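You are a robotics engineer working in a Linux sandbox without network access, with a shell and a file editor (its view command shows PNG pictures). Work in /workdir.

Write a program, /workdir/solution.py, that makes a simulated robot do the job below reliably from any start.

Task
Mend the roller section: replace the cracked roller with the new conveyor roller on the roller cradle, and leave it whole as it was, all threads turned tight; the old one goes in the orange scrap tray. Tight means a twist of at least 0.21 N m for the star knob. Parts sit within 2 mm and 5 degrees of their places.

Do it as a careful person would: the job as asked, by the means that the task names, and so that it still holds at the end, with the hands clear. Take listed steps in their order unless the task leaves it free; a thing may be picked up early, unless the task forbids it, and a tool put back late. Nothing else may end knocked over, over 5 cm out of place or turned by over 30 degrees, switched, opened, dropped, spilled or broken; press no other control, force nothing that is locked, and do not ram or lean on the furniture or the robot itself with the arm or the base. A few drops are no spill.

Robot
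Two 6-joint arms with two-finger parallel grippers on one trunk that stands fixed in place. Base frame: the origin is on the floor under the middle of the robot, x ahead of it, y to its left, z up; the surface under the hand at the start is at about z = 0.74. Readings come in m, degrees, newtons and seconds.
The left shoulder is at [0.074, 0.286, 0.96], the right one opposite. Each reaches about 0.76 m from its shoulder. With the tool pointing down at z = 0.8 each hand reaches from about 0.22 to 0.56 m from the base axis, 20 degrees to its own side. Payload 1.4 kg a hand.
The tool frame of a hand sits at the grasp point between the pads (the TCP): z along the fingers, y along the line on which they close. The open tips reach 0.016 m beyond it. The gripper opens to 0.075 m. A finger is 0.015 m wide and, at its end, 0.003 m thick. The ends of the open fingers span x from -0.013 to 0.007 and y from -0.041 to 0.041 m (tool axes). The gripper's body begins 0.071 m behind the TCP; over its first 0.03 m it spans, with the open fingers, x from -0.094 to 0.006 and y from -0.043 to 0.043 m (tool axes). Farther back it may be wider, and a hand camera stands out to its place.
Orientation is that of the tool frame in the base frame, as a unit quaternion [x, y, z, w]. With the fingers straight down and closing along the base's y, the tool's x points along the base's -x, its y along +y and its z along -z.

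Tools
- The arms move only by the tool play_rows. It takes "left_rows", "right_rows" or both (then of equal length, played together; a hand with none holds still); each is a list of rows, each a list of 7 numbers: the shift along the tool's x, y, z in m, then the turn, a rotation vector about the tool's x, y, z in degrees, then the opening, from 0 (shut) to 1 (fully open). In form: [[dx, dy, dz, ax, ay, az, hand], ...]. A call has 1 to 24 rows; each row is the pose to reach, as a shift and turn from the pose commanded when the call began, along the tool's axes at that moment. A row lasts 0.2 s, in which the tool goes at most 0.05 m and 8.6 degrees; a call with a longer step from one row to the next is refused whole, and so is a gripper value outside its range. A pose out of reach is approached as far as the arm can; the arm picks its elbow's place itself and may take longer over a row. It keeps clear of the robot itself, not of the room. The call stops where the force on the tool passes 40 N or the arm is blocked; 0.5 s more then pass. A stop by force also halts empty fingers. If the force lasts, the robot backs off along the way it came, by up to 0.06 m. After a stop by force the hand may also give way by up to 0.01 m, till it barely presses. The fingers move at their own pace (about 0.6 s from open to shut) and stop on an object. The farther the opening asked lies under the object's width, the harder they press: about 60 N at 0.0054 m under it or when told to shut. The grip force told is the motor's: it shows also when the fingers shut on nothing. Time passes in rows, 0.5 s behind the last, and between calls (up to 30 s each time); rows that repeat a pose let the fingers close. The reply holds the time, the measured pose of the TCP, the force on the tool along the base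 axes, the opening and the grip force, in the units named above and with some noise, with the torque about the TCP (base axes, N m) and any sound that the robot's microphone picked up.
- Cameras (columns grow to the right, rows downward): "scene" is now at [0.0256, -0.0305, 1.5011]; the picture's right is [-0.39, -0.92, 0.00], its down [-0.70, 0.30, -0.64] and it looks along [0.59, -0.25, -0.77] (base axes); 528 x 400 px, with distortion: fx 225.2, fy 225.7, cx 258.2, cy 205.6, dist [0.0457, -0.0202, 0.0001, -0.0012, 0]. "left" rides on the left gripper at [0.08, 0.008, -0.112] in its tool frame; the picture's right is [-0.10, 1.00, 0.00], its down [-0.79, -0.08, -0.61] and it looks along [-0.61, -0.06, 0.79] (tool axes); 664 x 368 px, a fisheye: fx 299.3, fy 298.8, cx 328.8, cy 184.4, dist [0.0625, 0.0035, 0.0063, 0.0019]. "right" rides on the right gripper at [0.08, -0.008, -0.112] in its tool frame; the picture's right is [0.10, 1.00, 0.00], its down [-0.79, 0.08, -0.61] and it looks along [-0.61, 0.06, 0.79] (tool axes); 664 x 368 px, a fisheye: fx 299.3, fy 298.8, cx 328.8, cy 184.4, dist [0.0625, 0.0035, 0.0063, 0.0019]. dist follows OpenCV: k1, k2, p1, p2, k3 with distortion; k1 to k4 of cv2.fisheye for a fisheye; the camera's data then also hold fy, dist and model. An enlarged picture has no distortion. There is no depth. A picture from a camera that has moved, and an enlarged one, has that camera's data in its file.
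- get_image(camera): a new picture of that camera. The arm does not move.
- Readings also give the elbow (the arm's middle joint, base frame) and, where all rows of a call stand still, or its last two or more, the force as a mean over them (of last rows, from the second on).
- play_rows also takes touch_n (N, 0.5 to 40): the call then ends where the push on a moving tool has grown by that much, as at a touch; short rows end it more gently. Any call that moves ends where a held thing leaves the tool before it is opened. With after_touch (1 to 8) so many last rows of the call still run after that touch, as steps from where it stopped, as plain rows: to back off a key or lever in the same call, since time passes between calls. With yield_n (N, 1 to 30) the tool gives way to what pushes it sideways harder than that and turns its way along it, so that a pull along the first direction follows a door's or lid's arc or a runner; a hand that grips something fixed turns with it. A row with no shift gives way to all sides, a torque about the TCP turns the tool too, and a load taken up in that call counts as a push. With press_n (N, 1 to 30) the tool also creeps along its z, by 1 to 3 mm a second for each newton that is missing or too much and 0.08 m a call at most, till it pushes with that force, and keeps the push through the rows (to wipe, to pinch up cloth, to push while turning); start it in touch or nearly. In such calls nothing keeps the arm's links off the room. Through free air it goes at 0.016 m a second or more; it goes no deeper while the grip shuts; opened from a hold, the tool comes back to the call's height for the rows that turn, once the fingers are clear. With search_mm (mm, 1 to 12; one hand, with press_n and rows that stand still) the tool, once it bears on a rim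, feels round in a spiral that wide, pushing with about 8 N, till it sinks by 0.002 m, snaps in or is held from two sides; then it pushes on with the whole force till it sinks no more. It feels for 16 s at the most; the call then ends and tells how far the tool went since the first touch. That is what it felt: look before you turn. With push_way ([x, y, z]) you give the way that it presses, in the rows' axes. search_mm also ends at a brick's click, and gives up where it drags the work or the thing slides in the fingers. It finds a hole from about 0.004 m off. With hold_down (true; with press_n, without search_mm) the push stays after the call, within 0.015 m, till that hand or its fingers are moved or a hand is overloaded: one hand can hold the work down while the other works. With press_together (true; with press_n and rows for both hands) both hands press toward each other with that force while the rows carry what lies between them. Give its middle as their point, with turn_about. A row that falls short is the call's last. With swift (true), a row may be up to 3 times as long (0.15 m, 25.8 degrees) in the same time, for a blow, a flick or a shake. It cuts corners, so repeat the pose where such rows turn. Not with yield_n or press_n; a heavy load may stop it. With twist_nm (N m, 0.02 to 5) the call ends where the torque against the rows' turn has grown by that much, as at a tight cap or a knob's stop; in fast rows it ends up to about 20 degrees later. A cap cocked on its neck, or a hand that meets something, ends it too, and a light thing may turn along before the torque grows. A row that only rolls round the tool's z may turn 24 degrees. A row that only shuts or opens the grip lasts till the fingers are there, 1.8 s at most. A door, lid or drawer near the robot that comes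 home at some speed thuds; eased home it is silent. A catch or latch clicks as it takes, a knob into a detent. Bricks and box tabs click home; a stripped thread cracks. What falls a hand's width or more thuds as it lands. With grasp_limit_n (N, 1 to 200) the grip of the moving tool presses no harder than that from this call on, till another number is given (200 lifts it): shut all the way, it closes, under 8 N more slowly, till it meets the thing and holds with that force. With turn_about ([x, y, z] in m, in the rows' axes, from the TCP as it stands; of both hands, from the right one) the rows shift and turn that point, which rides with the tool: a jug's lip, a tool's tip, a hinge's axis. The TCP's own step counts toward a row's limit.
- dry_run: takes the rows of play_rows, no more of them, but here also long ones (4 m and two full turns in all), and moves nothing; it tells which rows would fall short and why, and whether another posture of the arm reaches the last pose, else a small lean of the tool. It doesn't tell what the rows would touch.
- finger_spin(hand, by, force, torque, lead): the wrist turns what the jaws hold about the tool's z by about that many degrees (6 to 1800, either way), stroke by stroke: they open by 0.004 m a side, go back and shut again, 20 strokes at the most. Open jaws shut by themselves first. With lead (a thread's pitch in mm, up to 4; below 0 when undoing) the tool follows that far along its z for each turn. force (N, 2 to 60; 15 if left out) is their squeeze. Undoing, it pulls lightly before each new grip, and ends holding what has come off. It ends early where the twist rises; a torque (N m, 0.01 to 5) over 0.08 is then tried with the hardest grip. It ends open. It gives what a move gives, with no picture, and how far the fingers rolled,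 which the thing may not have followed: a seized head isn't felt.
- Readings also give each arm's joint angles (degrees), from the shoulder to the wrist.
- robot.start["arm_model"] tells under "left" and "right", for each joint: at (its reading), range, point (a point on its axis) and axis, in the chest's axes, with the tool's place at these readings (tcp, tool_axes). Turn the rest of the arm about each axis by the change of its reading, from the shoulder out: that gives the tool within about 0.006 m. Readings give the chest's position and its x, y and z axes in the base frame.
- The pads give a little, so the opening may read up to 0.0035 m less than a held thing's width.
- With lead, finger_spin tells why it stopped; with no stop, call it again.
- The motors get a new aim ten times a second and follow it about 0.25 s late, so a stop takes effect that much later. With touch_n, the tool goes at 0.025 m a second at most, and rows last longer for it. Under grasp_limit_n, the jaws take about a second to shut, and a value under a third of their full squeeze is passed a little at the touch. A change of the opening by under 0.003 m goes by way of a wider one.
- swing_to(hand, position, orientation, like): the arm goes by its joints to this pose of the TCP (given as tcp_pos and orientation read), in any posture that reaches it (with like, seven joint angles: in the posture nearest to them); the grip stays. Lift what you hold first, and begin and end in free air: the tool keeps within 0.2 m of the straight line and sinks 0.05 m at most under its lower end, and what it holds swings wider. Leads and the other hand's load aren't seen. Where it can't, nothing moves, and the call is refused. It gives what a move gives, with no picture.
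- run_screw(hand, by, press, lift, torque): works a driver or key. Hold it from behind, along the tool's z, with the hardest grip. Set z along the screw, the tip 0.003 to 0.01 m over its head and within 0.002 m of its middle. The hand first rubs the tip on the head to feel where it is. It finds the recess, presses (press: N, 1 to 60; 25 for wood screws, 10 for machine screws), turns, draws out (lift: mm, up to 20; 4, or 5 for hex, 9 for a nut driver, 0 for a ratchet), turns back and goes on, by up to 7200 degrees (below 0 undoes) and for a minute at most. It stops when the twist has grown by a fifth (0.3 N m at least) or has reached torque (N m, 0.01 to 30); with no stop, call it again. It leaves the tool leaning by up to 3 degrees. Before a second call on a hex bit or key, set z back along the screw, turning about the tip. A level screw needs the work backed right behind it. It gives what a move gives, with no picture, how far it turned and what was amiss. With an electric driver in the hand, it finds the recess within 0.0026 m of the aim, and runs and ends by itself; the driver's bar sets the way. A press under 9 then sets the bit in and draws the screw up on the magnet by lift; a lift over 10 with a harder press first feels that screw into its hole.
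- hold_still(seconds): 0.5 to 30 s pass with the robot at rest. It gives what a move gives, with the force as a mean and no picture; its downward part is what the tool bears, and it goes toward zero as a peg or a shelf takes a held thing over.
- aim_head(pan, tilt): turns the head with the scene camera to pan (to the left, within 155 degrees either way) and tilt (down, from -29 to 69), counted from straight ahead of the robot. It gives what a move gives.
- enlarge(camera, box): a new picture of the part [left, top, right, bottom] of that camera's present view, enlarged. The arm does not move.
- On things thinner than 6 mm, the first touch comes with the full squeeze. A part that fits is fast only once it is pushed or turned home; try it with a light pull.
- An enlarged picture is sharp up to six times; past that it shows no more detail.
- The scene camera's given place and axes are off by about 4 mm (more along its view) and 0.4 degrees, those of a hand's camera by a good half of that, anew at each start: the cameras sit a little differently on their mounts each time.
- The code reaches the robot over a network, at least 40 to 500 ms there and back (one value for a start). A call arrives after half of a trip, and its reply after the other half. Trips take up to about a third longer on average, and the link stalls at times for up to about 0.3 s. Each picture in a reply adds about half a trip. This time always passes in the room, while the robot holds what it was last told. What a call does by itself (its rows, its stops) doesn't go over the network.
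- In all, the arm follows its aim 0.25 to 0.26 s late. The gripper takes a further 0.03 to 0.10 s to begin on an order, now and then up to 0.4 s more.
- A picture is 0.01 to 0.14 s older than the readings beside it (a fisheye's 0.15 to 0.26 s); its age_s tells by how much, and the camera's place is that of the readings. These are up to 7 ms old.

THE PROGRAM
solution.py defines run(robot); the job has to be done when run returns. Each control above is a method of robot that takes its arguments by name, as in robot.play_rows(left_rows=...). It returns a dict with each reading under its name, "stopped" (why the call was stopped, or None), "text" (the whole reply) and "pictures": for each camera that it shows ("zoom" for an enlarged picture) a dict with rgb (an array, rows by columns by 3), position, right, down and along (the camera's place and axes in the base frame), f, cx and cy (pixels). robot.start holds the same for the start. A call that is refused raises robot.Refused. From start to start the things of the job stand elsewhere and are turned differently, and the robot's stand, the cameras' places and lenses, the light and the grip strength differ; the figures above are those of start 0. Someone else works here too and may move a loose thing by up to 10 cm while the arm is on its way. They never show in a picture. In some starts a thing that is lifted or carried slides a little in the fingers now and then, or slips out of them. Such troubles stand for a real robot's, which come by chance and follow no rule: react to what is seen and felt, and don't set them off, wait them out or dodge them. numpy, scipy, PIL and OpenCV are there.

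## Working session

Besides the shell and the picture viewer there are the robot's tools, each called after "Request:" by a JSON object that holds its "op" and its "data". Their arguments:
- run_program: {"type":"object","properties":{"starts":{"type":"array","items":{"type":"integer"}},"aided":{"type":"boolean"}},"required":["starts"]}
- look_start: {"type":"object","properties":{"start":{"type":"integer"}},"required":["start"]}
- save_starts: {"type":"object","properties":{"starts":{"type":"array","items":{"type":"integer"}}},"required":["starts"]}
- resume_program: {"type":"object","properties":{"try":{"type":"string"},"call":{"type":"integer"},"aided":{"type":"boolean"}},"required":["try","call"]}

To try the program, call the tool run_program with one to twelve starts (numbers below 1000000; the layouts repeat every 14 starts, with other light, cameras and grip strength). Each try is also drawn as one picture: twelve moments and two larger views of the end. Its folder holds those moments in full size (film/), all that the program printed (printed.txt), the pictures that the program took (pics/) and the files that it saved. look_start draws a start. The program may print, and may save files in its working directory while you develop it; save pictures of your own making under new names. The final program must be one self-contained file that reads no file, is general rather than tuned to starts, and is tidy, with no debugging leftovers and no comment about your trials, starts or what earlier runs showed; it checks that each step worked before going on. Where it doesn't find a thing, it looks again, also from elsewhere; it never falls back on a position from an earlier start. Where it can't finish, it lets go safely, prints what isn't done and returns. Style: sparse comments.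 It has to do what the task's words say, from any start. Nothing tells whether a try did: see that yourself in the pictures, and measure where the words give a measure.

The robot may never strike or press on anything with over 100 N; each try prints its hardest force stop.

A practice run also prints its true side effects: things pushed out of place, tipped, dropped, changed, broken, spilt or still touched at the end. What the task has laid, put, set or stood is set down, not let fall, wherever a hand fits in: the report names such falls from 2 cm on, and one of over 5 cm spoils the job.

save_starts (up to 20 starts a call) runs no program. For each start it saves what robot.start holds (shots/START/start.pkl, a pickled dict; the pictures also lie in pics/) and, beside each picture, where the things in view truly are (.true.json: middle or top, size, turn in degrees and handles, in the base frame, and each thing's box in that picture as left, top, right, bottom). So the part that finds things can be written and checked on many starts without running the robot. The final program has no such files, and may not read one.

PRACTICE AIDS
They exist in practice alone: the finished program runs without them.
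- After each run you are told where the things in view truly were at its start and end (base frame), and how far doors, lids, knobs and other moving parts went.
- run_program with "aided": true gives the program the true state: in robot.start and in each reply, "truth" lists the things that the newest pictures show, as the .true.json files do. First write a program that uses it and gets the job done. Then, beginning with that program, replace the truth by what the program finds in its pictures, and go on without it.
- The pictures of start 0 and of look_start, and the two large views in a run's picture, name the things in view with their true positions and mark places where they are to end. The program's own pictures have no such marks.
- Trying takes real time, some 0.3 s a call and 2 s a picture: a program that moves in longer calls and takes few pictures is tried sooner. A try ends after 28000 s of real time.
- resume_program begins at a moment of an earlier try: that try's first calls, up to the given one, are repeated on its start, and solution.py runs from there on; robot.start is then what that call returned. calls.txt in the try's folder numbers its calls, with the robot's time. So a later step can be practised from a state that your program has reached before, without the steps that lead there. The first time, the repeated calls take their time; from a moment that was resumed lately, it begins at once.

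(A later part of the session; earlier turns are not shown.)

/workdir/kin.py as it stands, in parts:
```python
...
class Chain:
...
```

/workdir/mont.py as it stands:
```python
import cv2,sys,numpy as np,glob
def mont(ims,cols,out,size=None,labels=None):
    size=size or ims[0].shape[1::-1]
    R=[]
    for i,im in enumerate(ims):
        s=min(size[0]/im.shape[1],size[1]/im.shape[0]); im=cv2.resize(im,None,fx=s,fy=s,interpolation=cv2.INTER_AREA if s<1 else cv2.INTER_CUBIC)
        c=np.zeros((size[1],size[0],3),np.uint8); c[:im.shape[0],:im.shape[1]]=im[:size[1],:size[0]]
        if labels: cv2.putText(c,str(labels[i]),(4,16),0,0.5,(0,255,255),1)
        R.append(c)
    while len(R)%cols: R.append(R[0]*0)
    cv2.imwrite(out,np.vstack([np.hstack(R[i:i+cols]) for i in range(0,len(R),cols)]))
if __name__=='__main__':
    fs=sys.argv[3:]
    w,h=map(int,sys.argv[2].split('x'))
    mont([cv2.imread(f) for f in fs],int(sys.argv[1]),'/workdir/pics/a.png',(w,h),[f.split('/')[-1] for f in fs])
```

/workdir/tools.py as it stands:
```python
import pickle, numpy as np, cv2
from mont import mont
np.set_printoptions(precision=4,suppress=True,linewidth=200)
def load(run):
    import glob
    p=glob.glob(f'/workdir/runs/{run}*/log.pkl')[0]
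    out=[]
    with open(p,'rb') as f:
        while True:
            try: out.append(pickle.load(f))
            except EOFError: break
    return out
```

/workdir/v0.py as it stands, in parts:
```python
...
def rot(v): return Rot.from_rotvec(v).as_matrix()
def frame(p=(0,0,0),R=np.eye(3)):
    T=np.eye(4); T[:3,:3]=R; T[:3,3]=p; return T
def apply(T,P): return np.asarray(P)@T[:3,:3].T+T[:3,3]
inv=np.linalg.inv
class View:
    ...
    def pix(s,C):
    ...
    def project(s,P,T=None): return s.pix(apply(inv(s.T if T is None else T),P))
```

View /workdir/pics/a.png

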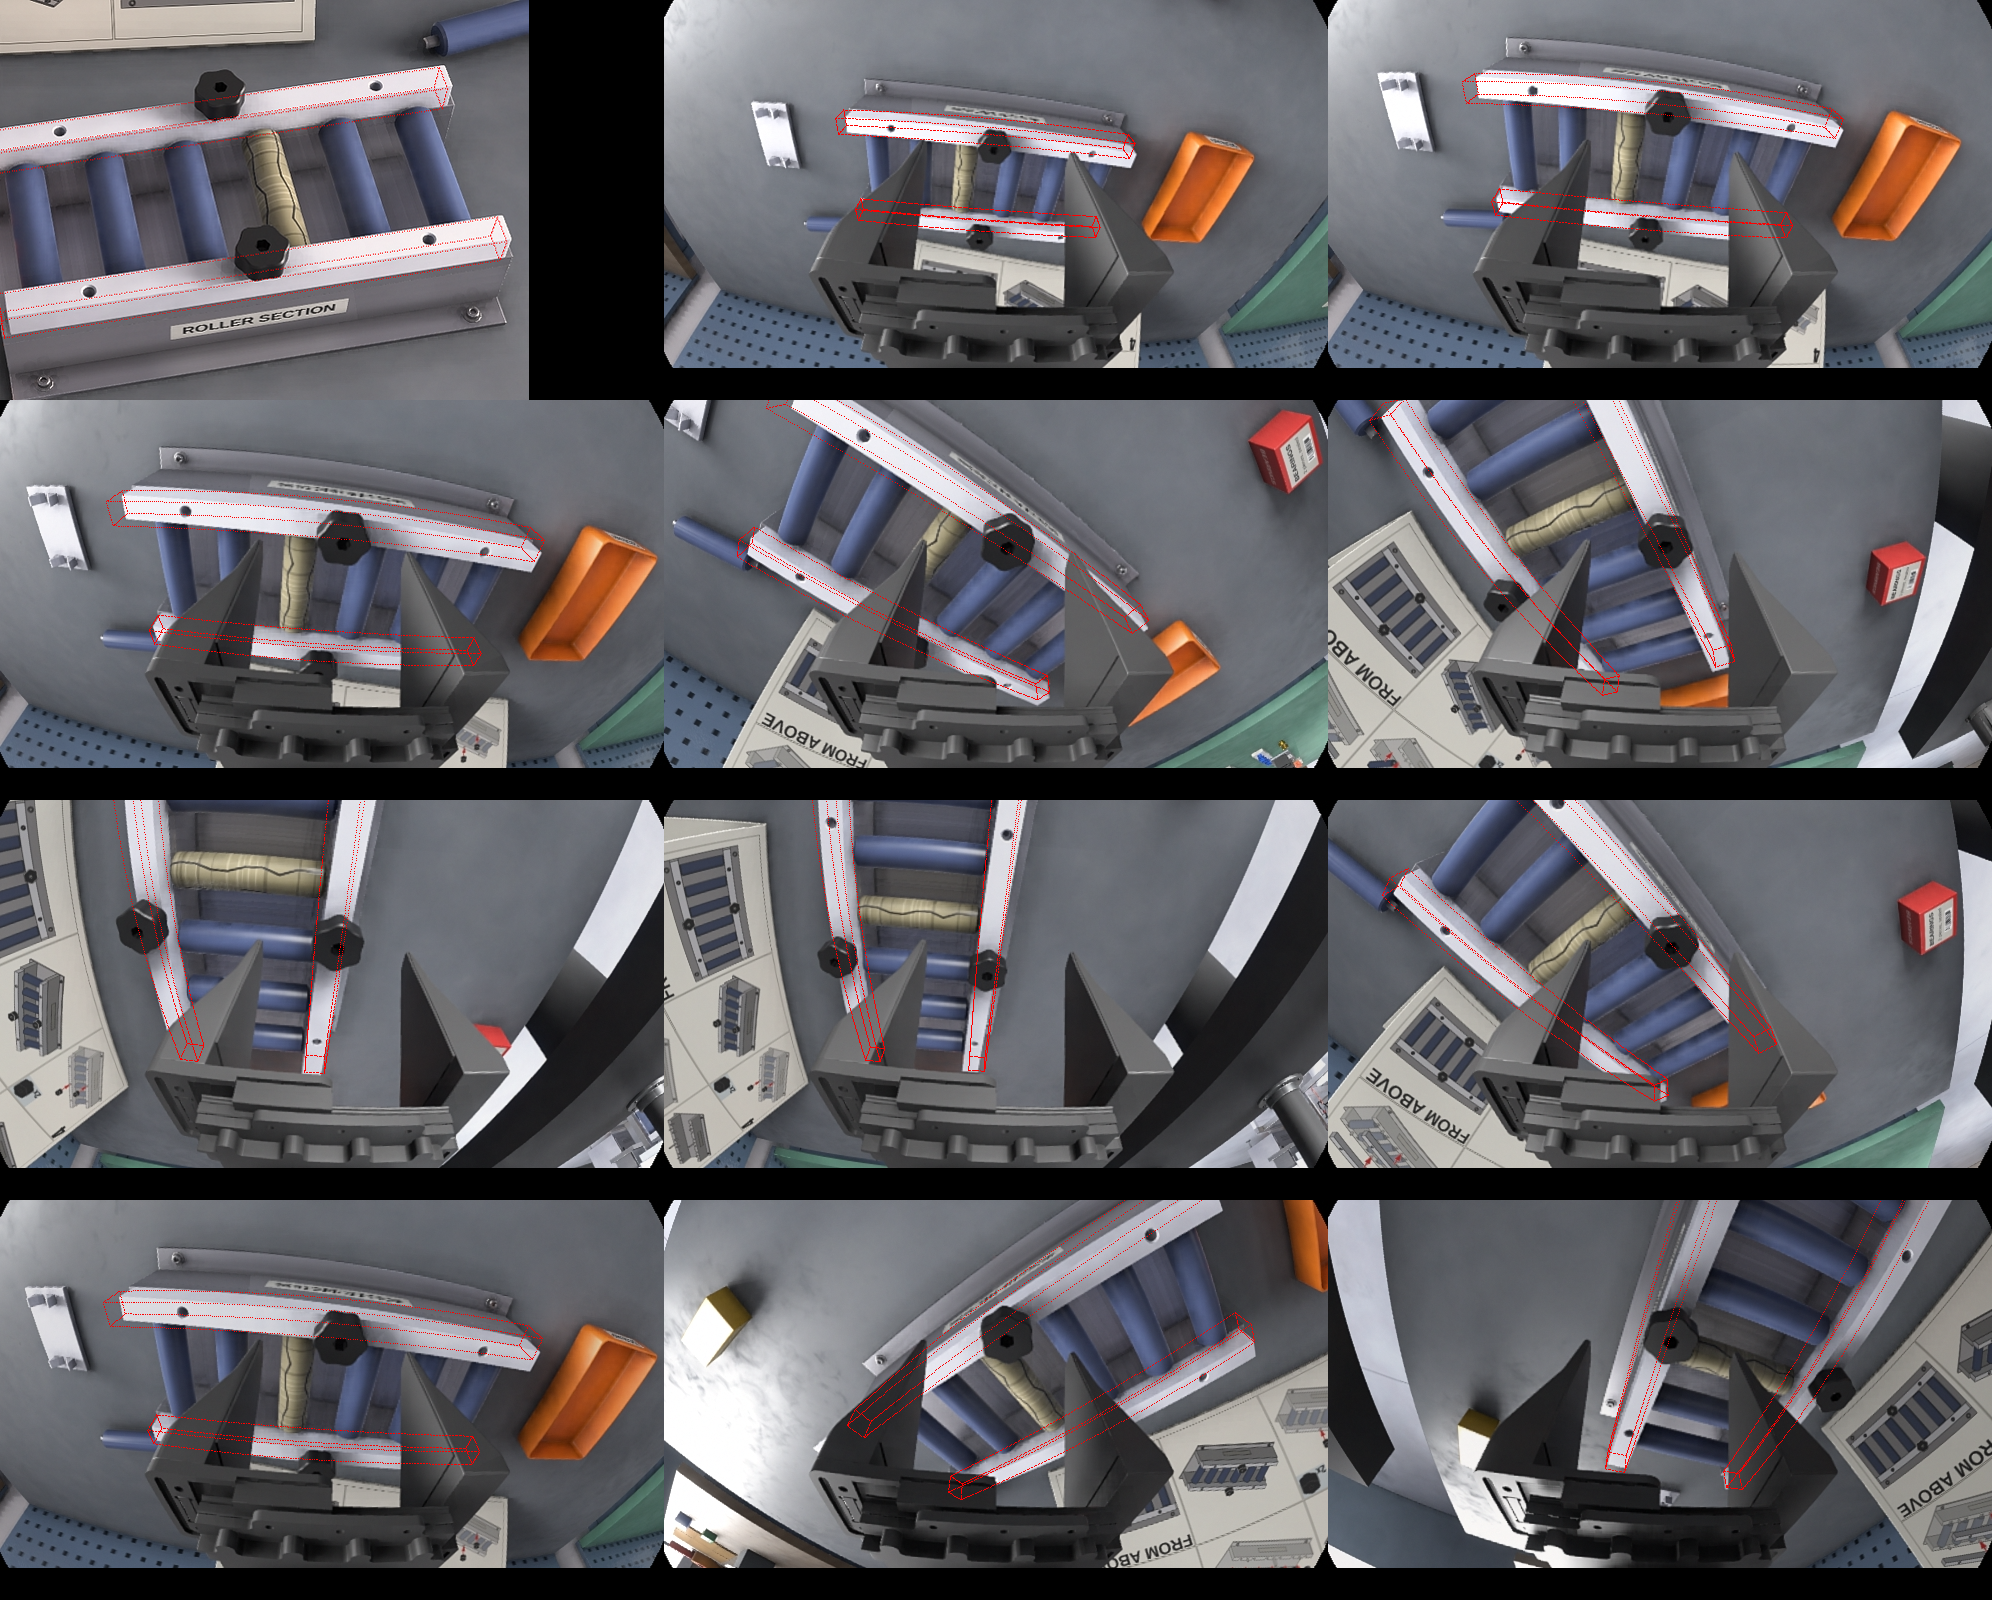

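```bash
cd /workdir; cat >> v0.py <<'E'
    def prepare(s):
        s.im=cv2.GaussianBlur(s.rgb.astype(np.float32),(0,0),0.7)
        s.mask=np.ones((s.h,s.w),np.uint8)
        return s
    def sample(s,u):
        u=np.asarray(u,np.float32)
        return cv2.remap(s.im,u[...,0],u[...,1],cv2.INTER_LINEAR,borderMode=cv2.BORDER_REPLICATE)
    def sees(s,u,m=3):
        ok=(u[:,0]>m)&(u[:,1]>m)&(u[:,0]<s.w-1-m)&(u[:,1]<s.h-1-m)
        i=np.rint(u[ok]).astype(int); ok[ok]=s.mask[i[:,1],i[:,0]]>0
        return ok
BRIGHT=np.ones(3)/3; DARK=-BRIGHT; BLUE=np.array([-1.3,-.5,1.6]); TAN=np.array([1,.6,-1.5])
X,Y,Z=np.eye(3)
def unit(v): return v/np.linalg.norm(v,axis=-1,keepdims=True)
def edge(P,D,O,W,wt=1.):
    n=len(P); return np.hstack([P,*(np.broadcast_to(a,(n,3)) for a in (D,O,W)),np.full((n,1),wt)])
def line(a,b,O,W,gap=.004,wt=1.):
    a,b=np.asarray(a,float),np.asarray(b,float); n=max(3,int(np.linalg.norm(b-a)/gap))
    return edge(a+(b-a)*((np.arange(n)+.5)/n)[:,None],unit(b-a),O,W,wt)
def box_outline(c,h,eye,W,gap=.004):
    c,h=np.asarray(c,float),np.asarray(h,float); e=eye-c; E=np.eye(3); out=[]
    for a in range(3):
        i,j=(a+1)%3,(a+2)%3
        for si in(-1,1):
            for sj in(-1,1):
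                if (si*e[i]>h[i])!=(sj*e[j]>h[j]):
                    m=c+si*h[i]*E[i]+sj*h[j]*E[j]
                    out.append(line(m-h[a]*E[a],m+h[a]*E[a],unit(si*E[i]+sj*E[j]),W,min(gap,h[a]/3)))
    return np.vstack(out)
def tube_outline(a,b,r,eye,W,gap=.004):
    a,b=np.asarray(a,float),np.asarray(b,float); d=unit(b-a); e=eye-a; e=e-d*(e@d); k=min(r/np.linalg.norm(e),.99); e=unit(e)
    out=[]
    for s in(-1,1):
        n=k*e+s*np.sqrt(1-k*k)*np.cross(d,e); out.append(line(a+r*n,b+r*n,n,W,gap))
    return np.vstack(out)
def ring(c,axis,r,W,n=12):
    u=unit(np.cross(axis,X if abs(axis[0])<.8 else Y)); v=np.cross(axis,u); t=np.arange(n)[:,None]*2*np.pi/n
    O=np.cos(t)*u+np.sin(t)*v
    return edge(c+r*O,np.cross(axis,O),O,W)
def hidden(P,eye,boxes):
    out=np.zeros(len(P),bool); d=eye-P; d=np.where(abs(d)<1e-9,1e-9,d)
    for c,h in boxes:
        t0=(np.asarray(c)-h-P)/d; t1=(np.asarray(c)+h-P)/d
        a=np.minimum(t0,t1).max(1); b=np.maximum(t0,t1).min(1)
        out|=(b>np.maximum(a,0))&(a<1)
    return out
def normals(view,M,E):
    C=apply(M,E[:,:3]); u=view.pix(C)
    t=unit(view.pix(C+1e-4*E[:,3:6]@M[:3,:3].T)-u+1e-12); n=np.c_[-t[:,1],t[:,0]]
    o=view.pix(C+1e-4*E[:,6:9]@M[:3,:3].T)-u
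    n*=np.where((n*o).sum(1)<0,-1,1)[:,None]
    ok=view.sees(u)&(C[:,2]>.02)
    return C[ok],u[ok],n[ok],E[ok]
def measure(view,u,n,E,reach):
    t=np.arange(-reach-1.5,reach+1.6,.5); tang=np.c_[-n[:,1],n[:,0]]
    prof=sum(view.sample(u[:,None]+n[:,None]*t[None,:,None]+k*tang[:,None]) for k in(-1,0,1))/3
    s=(prof*E[:,None,9:12]).sum(-1); g=(s[:,:-2]-s[:,2:]); t=t[1:-1]
    level=prof.mean((1,2))+25
    peak=(g[:,1:-1]>=g[:,:-2])&(g[:,1:-1]>g[:,2:])
    merit=np.where(peak,np.minimum(g[:,1:-1]/level[:,None],.15)*np.exp(-.5*(t[1:-1]/reach)**2)+1e-3*g[:,1:-1]/level[:,None],0)
    i=merit.argmax(1)+1; r=np.arange(len(u)); a,b,c=g[r,i-1],g[r,i],g[r,i+1]
    d=t[i]+.25*(a-c)/np.minimum(a-2*b+c,-1e-6)
    w=np.clip((b/level-.015)/.05,0,1)*(merit.max(1)>0)
    return np.where(w>0,d,0),w
def jacobian(view,C,n,pivot):
    G=np.stack([((view.pix(C+1e-5*e)-view.pix(C-1e-5*e))*n).sum(1)/2e-5 for e in np.eye(3)],1)
    return np.c_[G,np.cross(C-pivot,G)]
def track(view,M,model,reaches=(8,6,4,3,2,2,1.5),sig=(.01,.1),pivot=None):
    M0=M; x=np.zeros(6); pivot=M[:3,3].copy() if pivot is None else pivot
    prior=np.diag(np.repeat(1/np.square(sig),3))
    for reach in reaches:
        C,u,n,E=normals(view,M,model(inv(M)[:3,3]))
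        d,w=measure(view,u,n,E,reach); w=w*E[:,12]; Jm=jacobian(view,C,n,pivot+x[:3]); dx=np.zeros(6)
        for it in range(6):
            r=d-Jm@dx; c=max(.5,reach*.6*.7**it); ww=w/(1+(r/c)**2)**2
            dx=np.linalg.solve(Jm.T@(Jm*ww[:,None])+prior,Jm.T@(ww*d)-prior@x)
        x=x+dx; R=rot(x[3:]); M=frame(pivot+x[:3]-R@pivot,R)@M0
    r=d-Jm@dx
    return M,dict(good=np.mean((abs(r)<.8)&(w>.3)),n=len(r),rms=np.sqrt((ww*r*r).sum()/ww.sum()),u=u,nn=n,r=r,w=w,E=E,cov=inv(Jm.T@(Jm*ww[:,None])+prior),J=Jm,ww=ww)
def coarse(view,M,model,span=30,step=3,spins=(-3,0,3)):
    im=cv2.GaussianBlur(view.im,(0,0),step*.7); lev=cv2.GaussianBlur(im.mean(2),(0,0),6)[...,None]+25
    gx=cv2.Sobel(im,-1,1,0)/8/lev; gy=cv2.Sobel(im,-1,0,1)/8/lev
    s=np.arange(-span,span+1,step); S=np.stack(np.meshgrid(s,s),-1).reshape(-1,2)
    E0=model(inv(M)[:3,3]); E0=E0[::max(1,len(E0)//400)]; best=[]
    for a in spins:
        Ma=frame(R=rot(Z*np.radians(a)))@M
        C,u,n,E=normals(view,Ma,E0); U=np.rint(u[:,None]+S).astype(int); U[...,0]=U[...,0].clip(0,view.w-1); U[...,1]=U[...,1].clip(0,view.h-1)
        g=-((gx[U[...,1],U[...,0]]*n[:,None,:1]+gy[U[...,1],U[...,0]]*n[:,None,1:])*E[:,None,9:12]).sum(-1)
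        sc=(np.tanh(g*step*12)*view.mask[U[...,1],U[...,0]]).mean(0); i=sc.argmax()
        best.append((sc[i],a,i,frame(R=rot([-S[i,1]/view.f[1],S[i,0]/view.f[0],0]))@Ma))
    return max(best)[3]
def draw(view,st,k=2):
    im=cv2.resize(view.rgb[:,:,::-1],None,fx=k,fy=k,interpolation=cv2.INTER_CUBIC)
    for u,r,w in zip(st['u'],st['r'],st['w']):
        cv2.circle(im,tuple(int(a) for a in np.rint((u+.5)*k-.5)),1,(0,255,0) if abs(r)<.8 and w>.3 else (0,0,255),-1)
    return im
E
cat > t1.py <<'E'
from tools import *; from v0 import *
L=load('005')
def model(eye):
    out=[]; rails=[(np.array([x,0,.01]),np.array([.009,.15,.01])) for x in(-.06,.06)]
    knobs=[(np.array([x,0,.032]),np.array([.016,.016,.011])) for x in(-.06,.06)]
    for c,h in rails:
        e=box_outline(c,h,eye,BRIGHT); out.append(e[~hidden(e[:,:3],eye,knobs)&(e[:,2]>.001)|(abs(e[:,0])>.06)&~hidden(e[:,:3],eye,knobs)])
        for y in(-.1,.1): out.append(ring(c+[0,y,.01],Z,.0037,DARK))
    for i in range(6):
        y=(i-2.5)*.0508
        e=tube_outline([-.046,y,-.0055],[.046,y,-.0055],.0125,eye,TAN if i==2 else BLUE); out.append(e[~hidden(e[:,:3],eye,rails+knobs)])
    return np.vstack(out)
S=frame([.515,-.15,.79])
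ims=[]; res=[]
for k,kw,r in L[1:]:
    if 'right_tcp_pos' in r: last=r
    for n,p in r.get('pictures',{}).items():
        if n!='right': continue
        v=View(p).prepare()
        cv2.fillPoly(v.mask,[np.array([[262,135],[140,265],[190,368],[490,368],[515,270],[405,148],[395,272],[262,272]])],0)
        M=inv(v.T)@S
        M=coarse(v,M,model)
        M,st=track(v,M,model,pivot=np.array([0,0,.15]))
        Tc=S@inv(M); Th=frame(last['right_tcp_pos'],Rot.from_quat(last['right_orientation']).as_matrix())
        D=Tc@inv(v.T); H=D@Th
        print('%.2f %.2f'%(st['good'],st['rms']),np.round((H[:3,3]-Th[:3,3])*1000,1),np.round(np.degrees(Rot.from_matrix(D[:3,:3]).as_rotvec()),2),np.round(np.sqrt(np.diag(st['cov']))*[1e3,1e3,1e3,57,57,57],2),last['right_joint angles'])
        ims.append(draw(v,st)); res.append((last['right_joint angles'],Th,v.T,Tc))
pickle.dump(res,open('res1.pkl','wb'))
mont([ims[i] for i in(2,3,6,9)],2,'pics/a.png',(1000,554))
E
python3 t1.py
```

```text
0.83 0.22 [-1.6 -7.6  5.9] [-0.78  1.92  2.27] [1.15 0.59 0.4  0.2  0.32 0.08] [21.4, 32.5, 0.0, 69.9, 78.1, 90.0, 21.4]
0.83 0.23 [-1.5 -7.   5.9] [-0.57  1.67  2.33] [0.47 0.31 0.24 0.18 0.18 0.06] [18.8, 46.1, 0.0, 58.4, 75.4, 90.0, 18.5]
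0.83 0.22 [-2.9 -6.6  6.8] [-0.5   2.14  2.58] [0.33 0.18 0.22 0.16 0.15 0.05] [18.7, 47.6, 0.0, 64.8, 68.0, 90.0, 18.7]
0.78 0.24 [ 1.2 -9.6  5.8] [-1.25  2.3   2.01] [0.22 0.29 0.25 0.2  0.11 0.08] [21.5, 48.3, 0.0, 64.0, 67.9, 90.0, -8.6]
0.72 0.21 [ 3.8 -7.6  5.5] [-1.25  2.72  2.46] [0.16 0.31 0.27 0.17 0.15 0.11] [24.4, 45.5, 0.0, 68.4, 65.9, 89.9, -35.8]
0.68 0.23 [ 4.9 -7.3  3.6] [-1.15  1.59  2.39] [0.38 0.36 0.53 0.15 0.31 0.22] [26.0, 41.4, 0.0, 75.5, 63.1, 89.8, -64.1]
0.74 0.27 [ 6.  -4.8  5.4] [-0.82  2.84  2.43] [0.77 0.6  0.6  0.16 0.38 0.28] [20.1, 34.9, 0.0, 77.4, 67.7, 90.0, -70.1]
0.73 0.21 [ 2.8 -9.4  6. ] [-1.07  2.46  2.19] [0.16 0.3  0.27 0.18 0.13 0.09] [23.0, 47.3, 0.0, 65.2, 67.7, 90.2, -21.9]
0.85 0.22 [-3.4 -7.   6.3] [-0.55  2.15  2.59] [0.32 0.17 0.21 0.15 0.14 0.05] [18.9, 47.1, 0.0, 65.5, 67.2, 90.0, 19.1]
0.81 0.21 [-5.3 -3.7  5.9] [-0.52  2.28  2.51] [0.2  0.25 0.26 0.16 0.11 0.07] [15.5, 42.1, 0.0, 74.5, 63.7, 89.9, 60.6]
0.88 0.20 [-5.9  1.6  4.5] [-0.72  2.21  2.6 ] [0.15 0.31 0.26 0.15 0.14 0.12] [14.8, 35.8, 0.0, 85.1, 59.3, 89.9, 95.1]
0.89 0.22 [-4.  -1.1  4.5] [-1.09  2.44  2.41] [0.32 0.43 0.29 0.15 0.17 0.13] [21.1, 37.4, 0.0, 73.1, 69.2, 89.9, 101.2]
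0.78 0.24 [-5.9 -7.1  1.2] [-1.56  2.37  2.6 ] [0.28 0.18 0.18 0.13 0.1  0.06] [19.2, 36.2, 0.0, 74.9, 49.9, 96.2, 18.2]
0.71 0.24 [-5.4 -6.8  1.4] [-1.41  2.43  2.71] [0.18 0.12 0.22 0.13 0.11 0.05] [18.3, 44.3, 0.0, 68.0, 48.6, 96.2, 16.8]
0.85 0.17 [-1.3 -8.6  6.8] [-0.9   2.73  2.28] [0.78 0.67 0.36 0.47 0.3  0.06] [21.4, 34.3, 0.0, 85.2, 60.8, 90.2, 21.4]
0.96 0.17 [-1.2 -8.   6.8] [-0.35  0.86  2.27] [3.39 4.19 2.51 2.3  1.33 0.36] [22.6, 33.2, 0.0, 89.4, 66.6, 86.2, 22.2]
0.84 0.22 [-2.5 -6.7  6.4] [-0.57  2.12  2.55] [0.32 0.18 0.22 0.16 0.15 0.05] [19.1, 47.3, 0.0, 64.7, 67.6, 89.7, 19.0]
0.78 0.22 [-2.9 -6.6  6.3] [-0.6   2.12  2.57] [0.39 0.18 0.22 0.16 0.17 0.05] [19.1, 47.3, 0.0, 65.0, 67.3, 89.6, 19.0]
0.74 0.21 [-2.9 -6.9  6.3] [-0.55  2.16  2.59] [0.36 0.19 0.22 0.19 0.16 0.05] [19.1, 47.3, 0.0, 65.1, 67.3, 89.6, 19.0]
0.69 0.19 [-1.5 -6.4  5.9] [-0.82  3.01  2.48] [0.37 0.26 0.24 0.31 0.17 0.05] [19.0, 47.3, 0.0, 65.1, 67.3, 89.6, 19.0]
0.73 0.21 [-1.8 -6.1  5.9] [-0.86  2.76  2.47] [0.37 0.25 0.22 0.29 0.17 0.05] [19.0, 47.3, 0.0, 65.1, 67.3, 89.6, 19.0]
```

View /workdir/pics/a.png

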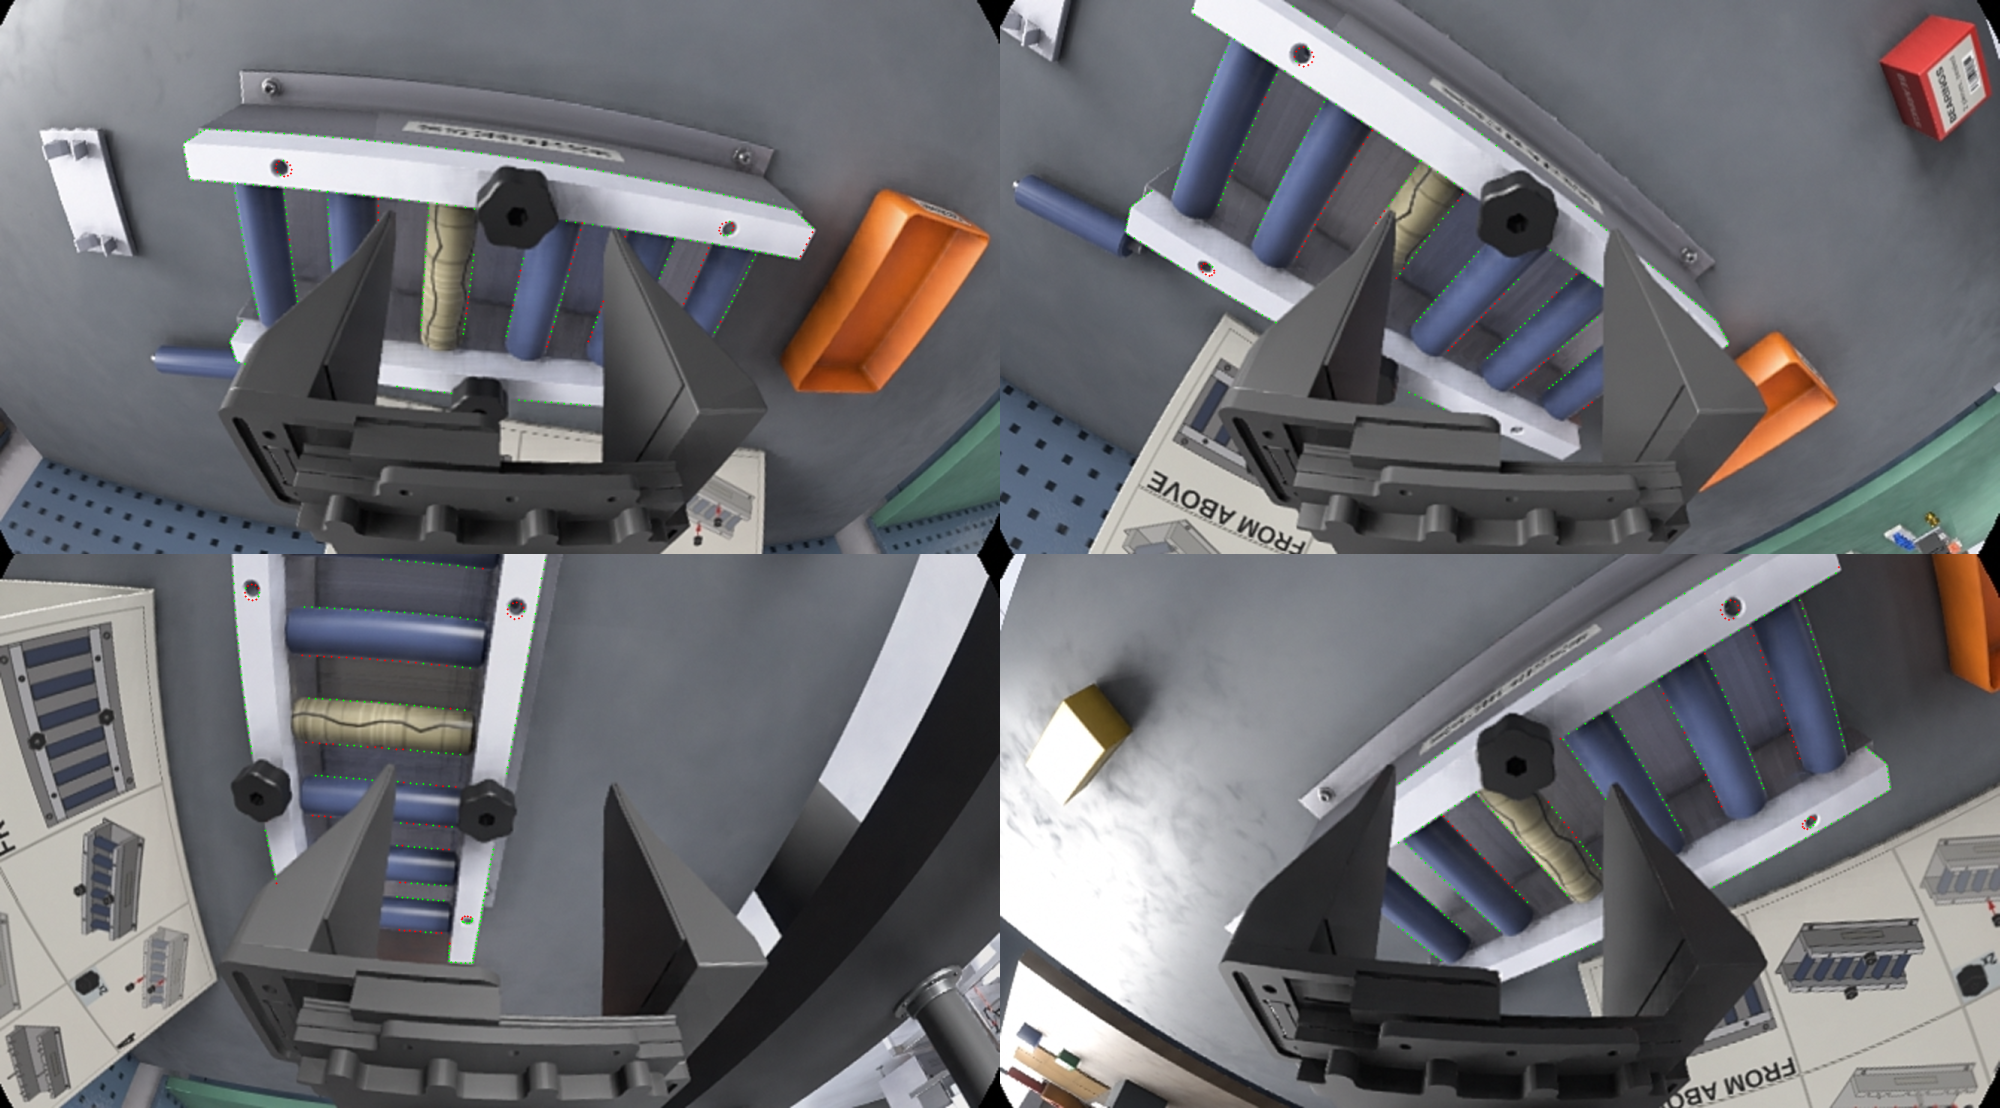

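```bash
cd /workdir; sed -i 's/for y in(-.1,.1): out.append(ring(c+\[0,y,.01\],Z,.0037,DARK))/for y in(-.1016,.1016): out.append(ring(c+[0,y,.01],Z,.0034,DARK))/' t1.py; python3 t1.py | cut -c1-100; cat > t2.py <<'E'
from tools import *; from v0 import *; from kin import Chain,J
from scipy.optimize import least_squares
res=pickle.load(open('res1.pkl','rb')); L=load('005'); c=Chain(L[0][2],'right')
def fk(q): x,R,_,_=c.fk(q); return frame(x,R)
def f(x,show=False):
    out=[]
    for q,Th,Tv,Tc in res[:15]:
        q=np.radians(q)[J]; K=inv(Th)@Tv
        H=fk(q+x[:6])@inv(fk(q))@Th
        C=H@frame(x[6:9])@K@frame(R=rot(x[9:12]))
        D=Tc@inv(C); e=np.r_[(apply(D,Th[:3,3])-Th[:3,3])*1000,np.degrees(Rot.from_matrix(D[:3,:3]).as_rotvec())]
        if show: print(np.round(e,2))
        out+=list(e*[2,2,2,4,4,4])
    return np.r_[out,x[:6]/.04,x[6:9]/.002,x[9:12]/.004]
r=least_squares(f,np.zeros(12)); f(r.x,True); print(np.degrees(r.x[:6]),r.x[6:9]*1000,np.degrees(r.x[9:12]))
print(inv(res[0][1])@res[0][2])
E
python3 t2.py
```

```text
0.86 0.22 [-1.5 -7.9  7.2] [-0.62  2.13  2.36] [1.01 0.59 0.39 0.2  0.28 0.07] [21.4, 32.5, 0.0, 69.
0.85 0.21 [-1.5 -7.4  6.7] [-0.32  1.82  2.41] [0.45 0.29 0.22 0.17 0.17 0.06] [18.8, 46.1, 0.0, 58.
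0.87 0.22 [-2.9 -6.6  6.8] [-0.5   2.16  2.58] [0.32 0.16 0.2  0.15 0.15 0.05] [18.7, 47.6, 0.0, 64.
0.80 0.24 [ 1.2 -9.6  5.9] [-1.25  2.31  2.02] [0.21 0.29 0.25 0.19 0.11 0.08] [21.5, 48.3, 0.0, 64.
0.75 0.22 [ 4.  -7.6  5.8] [-1.25  2.87  2.47] [0.16 0.3  0.27 0.17 0.15 0.11] [24.4, 45.5, 0.0, 68.
0.68 0.22 [ 6.8 -7.5  5.8] [-1.06  2.99  2.42] [0.35 0.33 0.47 0.15 0.28 0.2 ] [26.0, 41.4, 0.0, 75.
0.83 0.27 [ 6.8 -4.3  6. ] [-1.    3.23  2.45] [0.71 0.52 0.57 0.14 0.36 0.26] [20.1, 34.9, 0.0, 77.
0.75 0.21 [ 2.8 -9.4  6. ] [-1.07  2.48  2.21] [0.15 0.3  0.27 0.18 0.13 0.09] [23.0, 47.3, 0.0, 65.
0.87 0.22 [-3.4 -6.9  6.4] [-0.56  2.19  2.59] [0.3  0.16 0.19 0.15 0.14 0.05] [18.9, 47.1, 0.0, 65.
0.85 0.21 [-5.3 -3.7  5.9] [-0.52  2.28  2.51] [0.19 0.25 0.24 0.16 0.1  0.07] [15.5, 42.1, 0.0, 74.
0.91 0.20 [-5.9  1.6  4.6] [-0.7   2.25  2.61] [0.15 0.3  0.25 0.15 0.14 0.11] [14.8, 35.8, 0.0, 85.
0.92 0.21 [-4.1 -1.1  4.4] [-1.1   2.41  2.42] [0.3  0.41 0.27 0.14 0.16 0.12] [21.1, 37.4, 0.0, 73.
0.82 0.23 [-5.9 -7.1  1.3] [-1.55  2.4   2.6 ] [0.27 0.16 0.17 0.12 0.1  0.06] [19.2, 36.2, 0.0, 74.
0.75 0.24 [-5.4 -6.8  1.5] [-1.41  2.46  2.71] [0.18 0.11 0.22 0.12 0.11 0.05] [18.3, 44.3, 0.0, 68.
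0.87 0.18 [-1.1 -8.4  7. ] [-0.95  2.87  2.24] [0.76 0.68 0.37 0.48 0.29 0.06] [21.4, 34.3, 0.0, 85.
0.96 0.17 [-1.2 -8.   6.8] [-0.35  0.86  2.27] [3.39 4.19 2.51 2.3  1.33 0.36] [22.6, 33.2, 0.0, 89.
0.87 0.22 [-2.5 -6.7  6.5] [-0.56  2.15  2.55] [0.31 0.17 0.2  0.15 0.15 0.05] [19.1, 47.3, 0.0, 64.
0.80 0.22 [-2.9 -6.5  6.4] [-0.62  2.14  2.56] [0.36 0.17 0.2  0.16 0.16 0.05] [19.1, 47.3, 0.0, 65.
0.77 0.21 [-2.9 -6.9  6.3] [-0.55  2.18  2.6 ] [0.34 0.18 0.2  0.19 0.15 0.05] [19.1, 47.3, 0.0, 65.
0.74 0.22 [-2.6 -6.7  6.5] [-0.59  2.26  2.57] [0.35 0.21 0.22 0.24 0.16 0.05] [19.0, 47.3, 0.0, 65.
0.77 0.21 [-1.8 -5.9  6.2] [-0.92  2.86  2.44] [0.37 0.24 0.23 0.28 0.17 0.05] [19.0, 47.3, 0.0, 65.
[ 0.07 -0.67 -1.07  0.08 -0.18 -0.09]
[ 2.01  0.72  0.96  0.31 -0.51 -0.04]
[ 0.28  1.48  1.14  0.11 -0.18  0.13]
[ 1.37 -0.77  0.2  -0.48 -0.17 -0.42]
[ 0.3   0.16  0.3  -0.22  0.35  0.02]
[ 0.1  -2.48  0.56  0.19  0.47 -0.04]
[-0.28  0.53 -0.28  0.02  0.58 -0.01]
[ 1.06 -0.89  0.36 -0.18 -0.04 -0.23]
[-0.19  1.13  0.79  0.08 -0.15  0.14]
[-0.09  0.29  0.32  0.04  0.14  0.06]
[-1.83  1.4  -0.82  0.01  0.2   0.15]
[ 0.65 -1.12 -0.45 -0.12  0.47 -0.04]
[-0.93  0.69 -1.17  0.01  0.08  0.25]
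[0.61 1.51 0.35 0.12 0.11 0.36]
[-0.3  -1.5  -0.76 -0.25  0.55 -0.2 ]
[-0.2213  2.8073 -3.5877  3.2844  0.2265 -2.7394] [ 3.189  -3.9536 -9.7078] [-0.0239  0.2302  0.2629]
[[ 0.0974 -0.7867 -0.6096  0.0786]
 [ 0.9952  0.0755  0.0616 -0.0078]
 [-0.0024 -0.6127  0.7903 -0.1122]
 [ 0.      0.      0.      1.    ]]
```

```bash
cd /workdir; python3 -c "
import cv2,numpy as np
ims=[]
for n in ['064','070']:
    im=cv2.imread(f'runs/005_start1/pics/{n}_zoom.png')[130:600]
    im=(255*(im/255.)**.6).astype(np.uint8)
    ims.append(cv2.resize(im,None,fx=1.5,fy=1.5,interpolation=cv2.INTER_CUBIC))
cv2.imwrite('pics/a.png',np.hstack(ims))
"; pip list 2>/dev/null | head -50
```

```text
(no output)
```

View /workdir/pics/a.png

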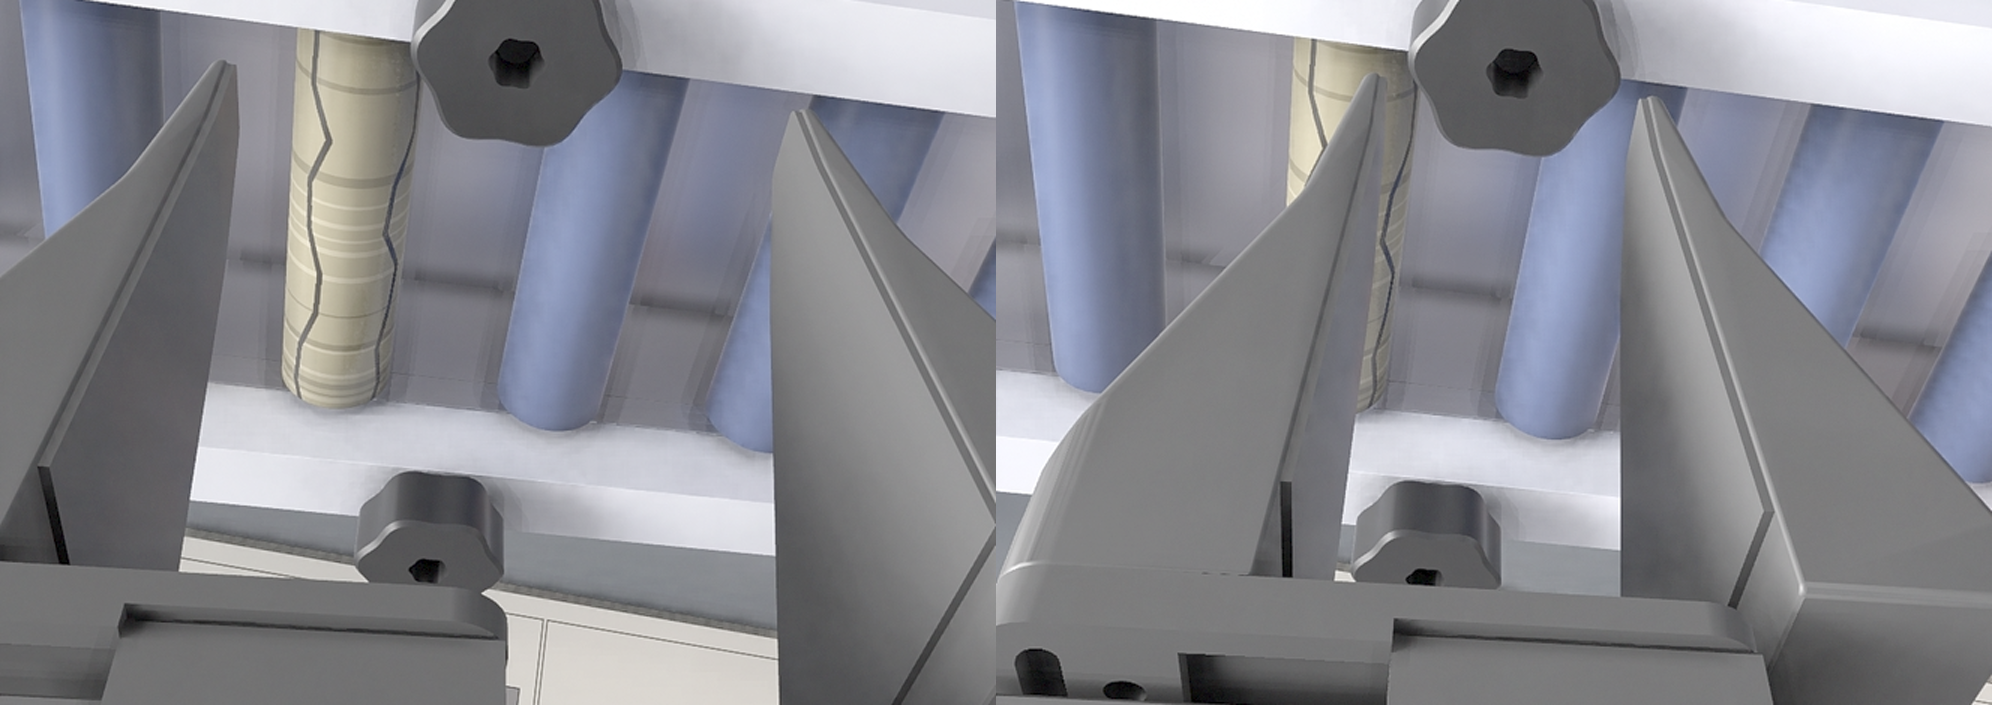

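```bash
cd /workdir; cat > t3.py <<'E'
from tools import *; from v0 import *
from scipy.optimize import least_squares
L=load('005'); 
Ks=[]
for s in range(34):
    d=pickle.load(open(f'shots/{s}/start.pkl','rb'))
    Ks.append(inv(frame(d['right_tcp_pos'],Rot.from_quat(d['right_orientation']).as_matrix()))@View(d['pictures']['right']).T)
K=frame(np.mean([k[:3,3] for k in Ks],0),Rot.from_matrix([k[:3,:3] for k in Ks]).mean().as_matrix()); print(K*[1,1,1,1000], np.std([k[:3,3] for k in Ks],0)*1000)
np.save('K.npy',K)
Z=[]
for k,kw,r in L[1:]:
    if 'right_tcp_pos' in r: last=r
    if k=='enlarge' and kw['camera']=='right': Z.append((View(r['pictures']['zoom']),last['right_opening']))
print([z[1] for z in Z])
pts={'tip_in':[(237,65),(792,110),(1385,77),(1641,98)],'tip_out':[(221,61),(806,110),(1372,73),(1658,96)],'kink_out':[(127,175),(910,238),(1287,205),(1727,222)],'kink_in':[(239,125),(773,182),None,(1627,160)],'pad':[(50,467),(993,520),(1294,483),(1762,510)]}
def f(x):
    out=[]
    for i,(n,ps) in enumerate(pts.items()):
        p=x[1+3*i:4+3*i]
        for j,u in enumerate(ps):
            if u is None: continue
            v,o=Z[0 if j<2 else 2]; s=-1 if j%2==0 else 1
            u=(np.array(u)-[996*(j>1),0]+.5)/1.5-.5+[0,130]
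            out+=list(v.project(np.array([p[0],x[0]+s*(o/2+p[1]),p[2]]),K)-u)
    return out
r=least_squares(f,np.zeros(16)); print(r.fun.round(1)); print(r.x[0]*1000,r.x[1:].reshape(-1,3)*1000)
E
python3 t3.py
```

```text
[[   0.0978   -0.7869   -0.6093   79.5941]
 [   0.9952    0.0775    0.0596   -7.7616]
 [   0.0003   -0.6122    0.7907 -112.054 ]
 [   0.        0.        0.     1000.    ]] [0.5362 0.5296 0.157 ]
[0.075, 0.0529, 0.0337, 0.0191, 0.0]
[-0.5 -1.  -0.3  0.8  0.3 -0.2 -0.1  0.4  0.  -0.9  0.7 -0.  -0.6 -0.1 -1.4  0.9 -4.   2.6 -4.5  1.9  4.7 -8.1  4.2  3.8  0.2  3.5  0.4 -5.2  0.4  1.7  0.8 -1.7  0.4  3.4 -0.5 -1.8 -0.5  0.3]
3.4547780091901514 [[  0.8248   0.7484  23.4202]
 [  1.466    2.6788  22.9991]
 [ -0.8403   9.6193  -2.5758]
 [ -9.2303   0.562   22.4758]
 [  2.1825   3.5405 -48.0544]]
```

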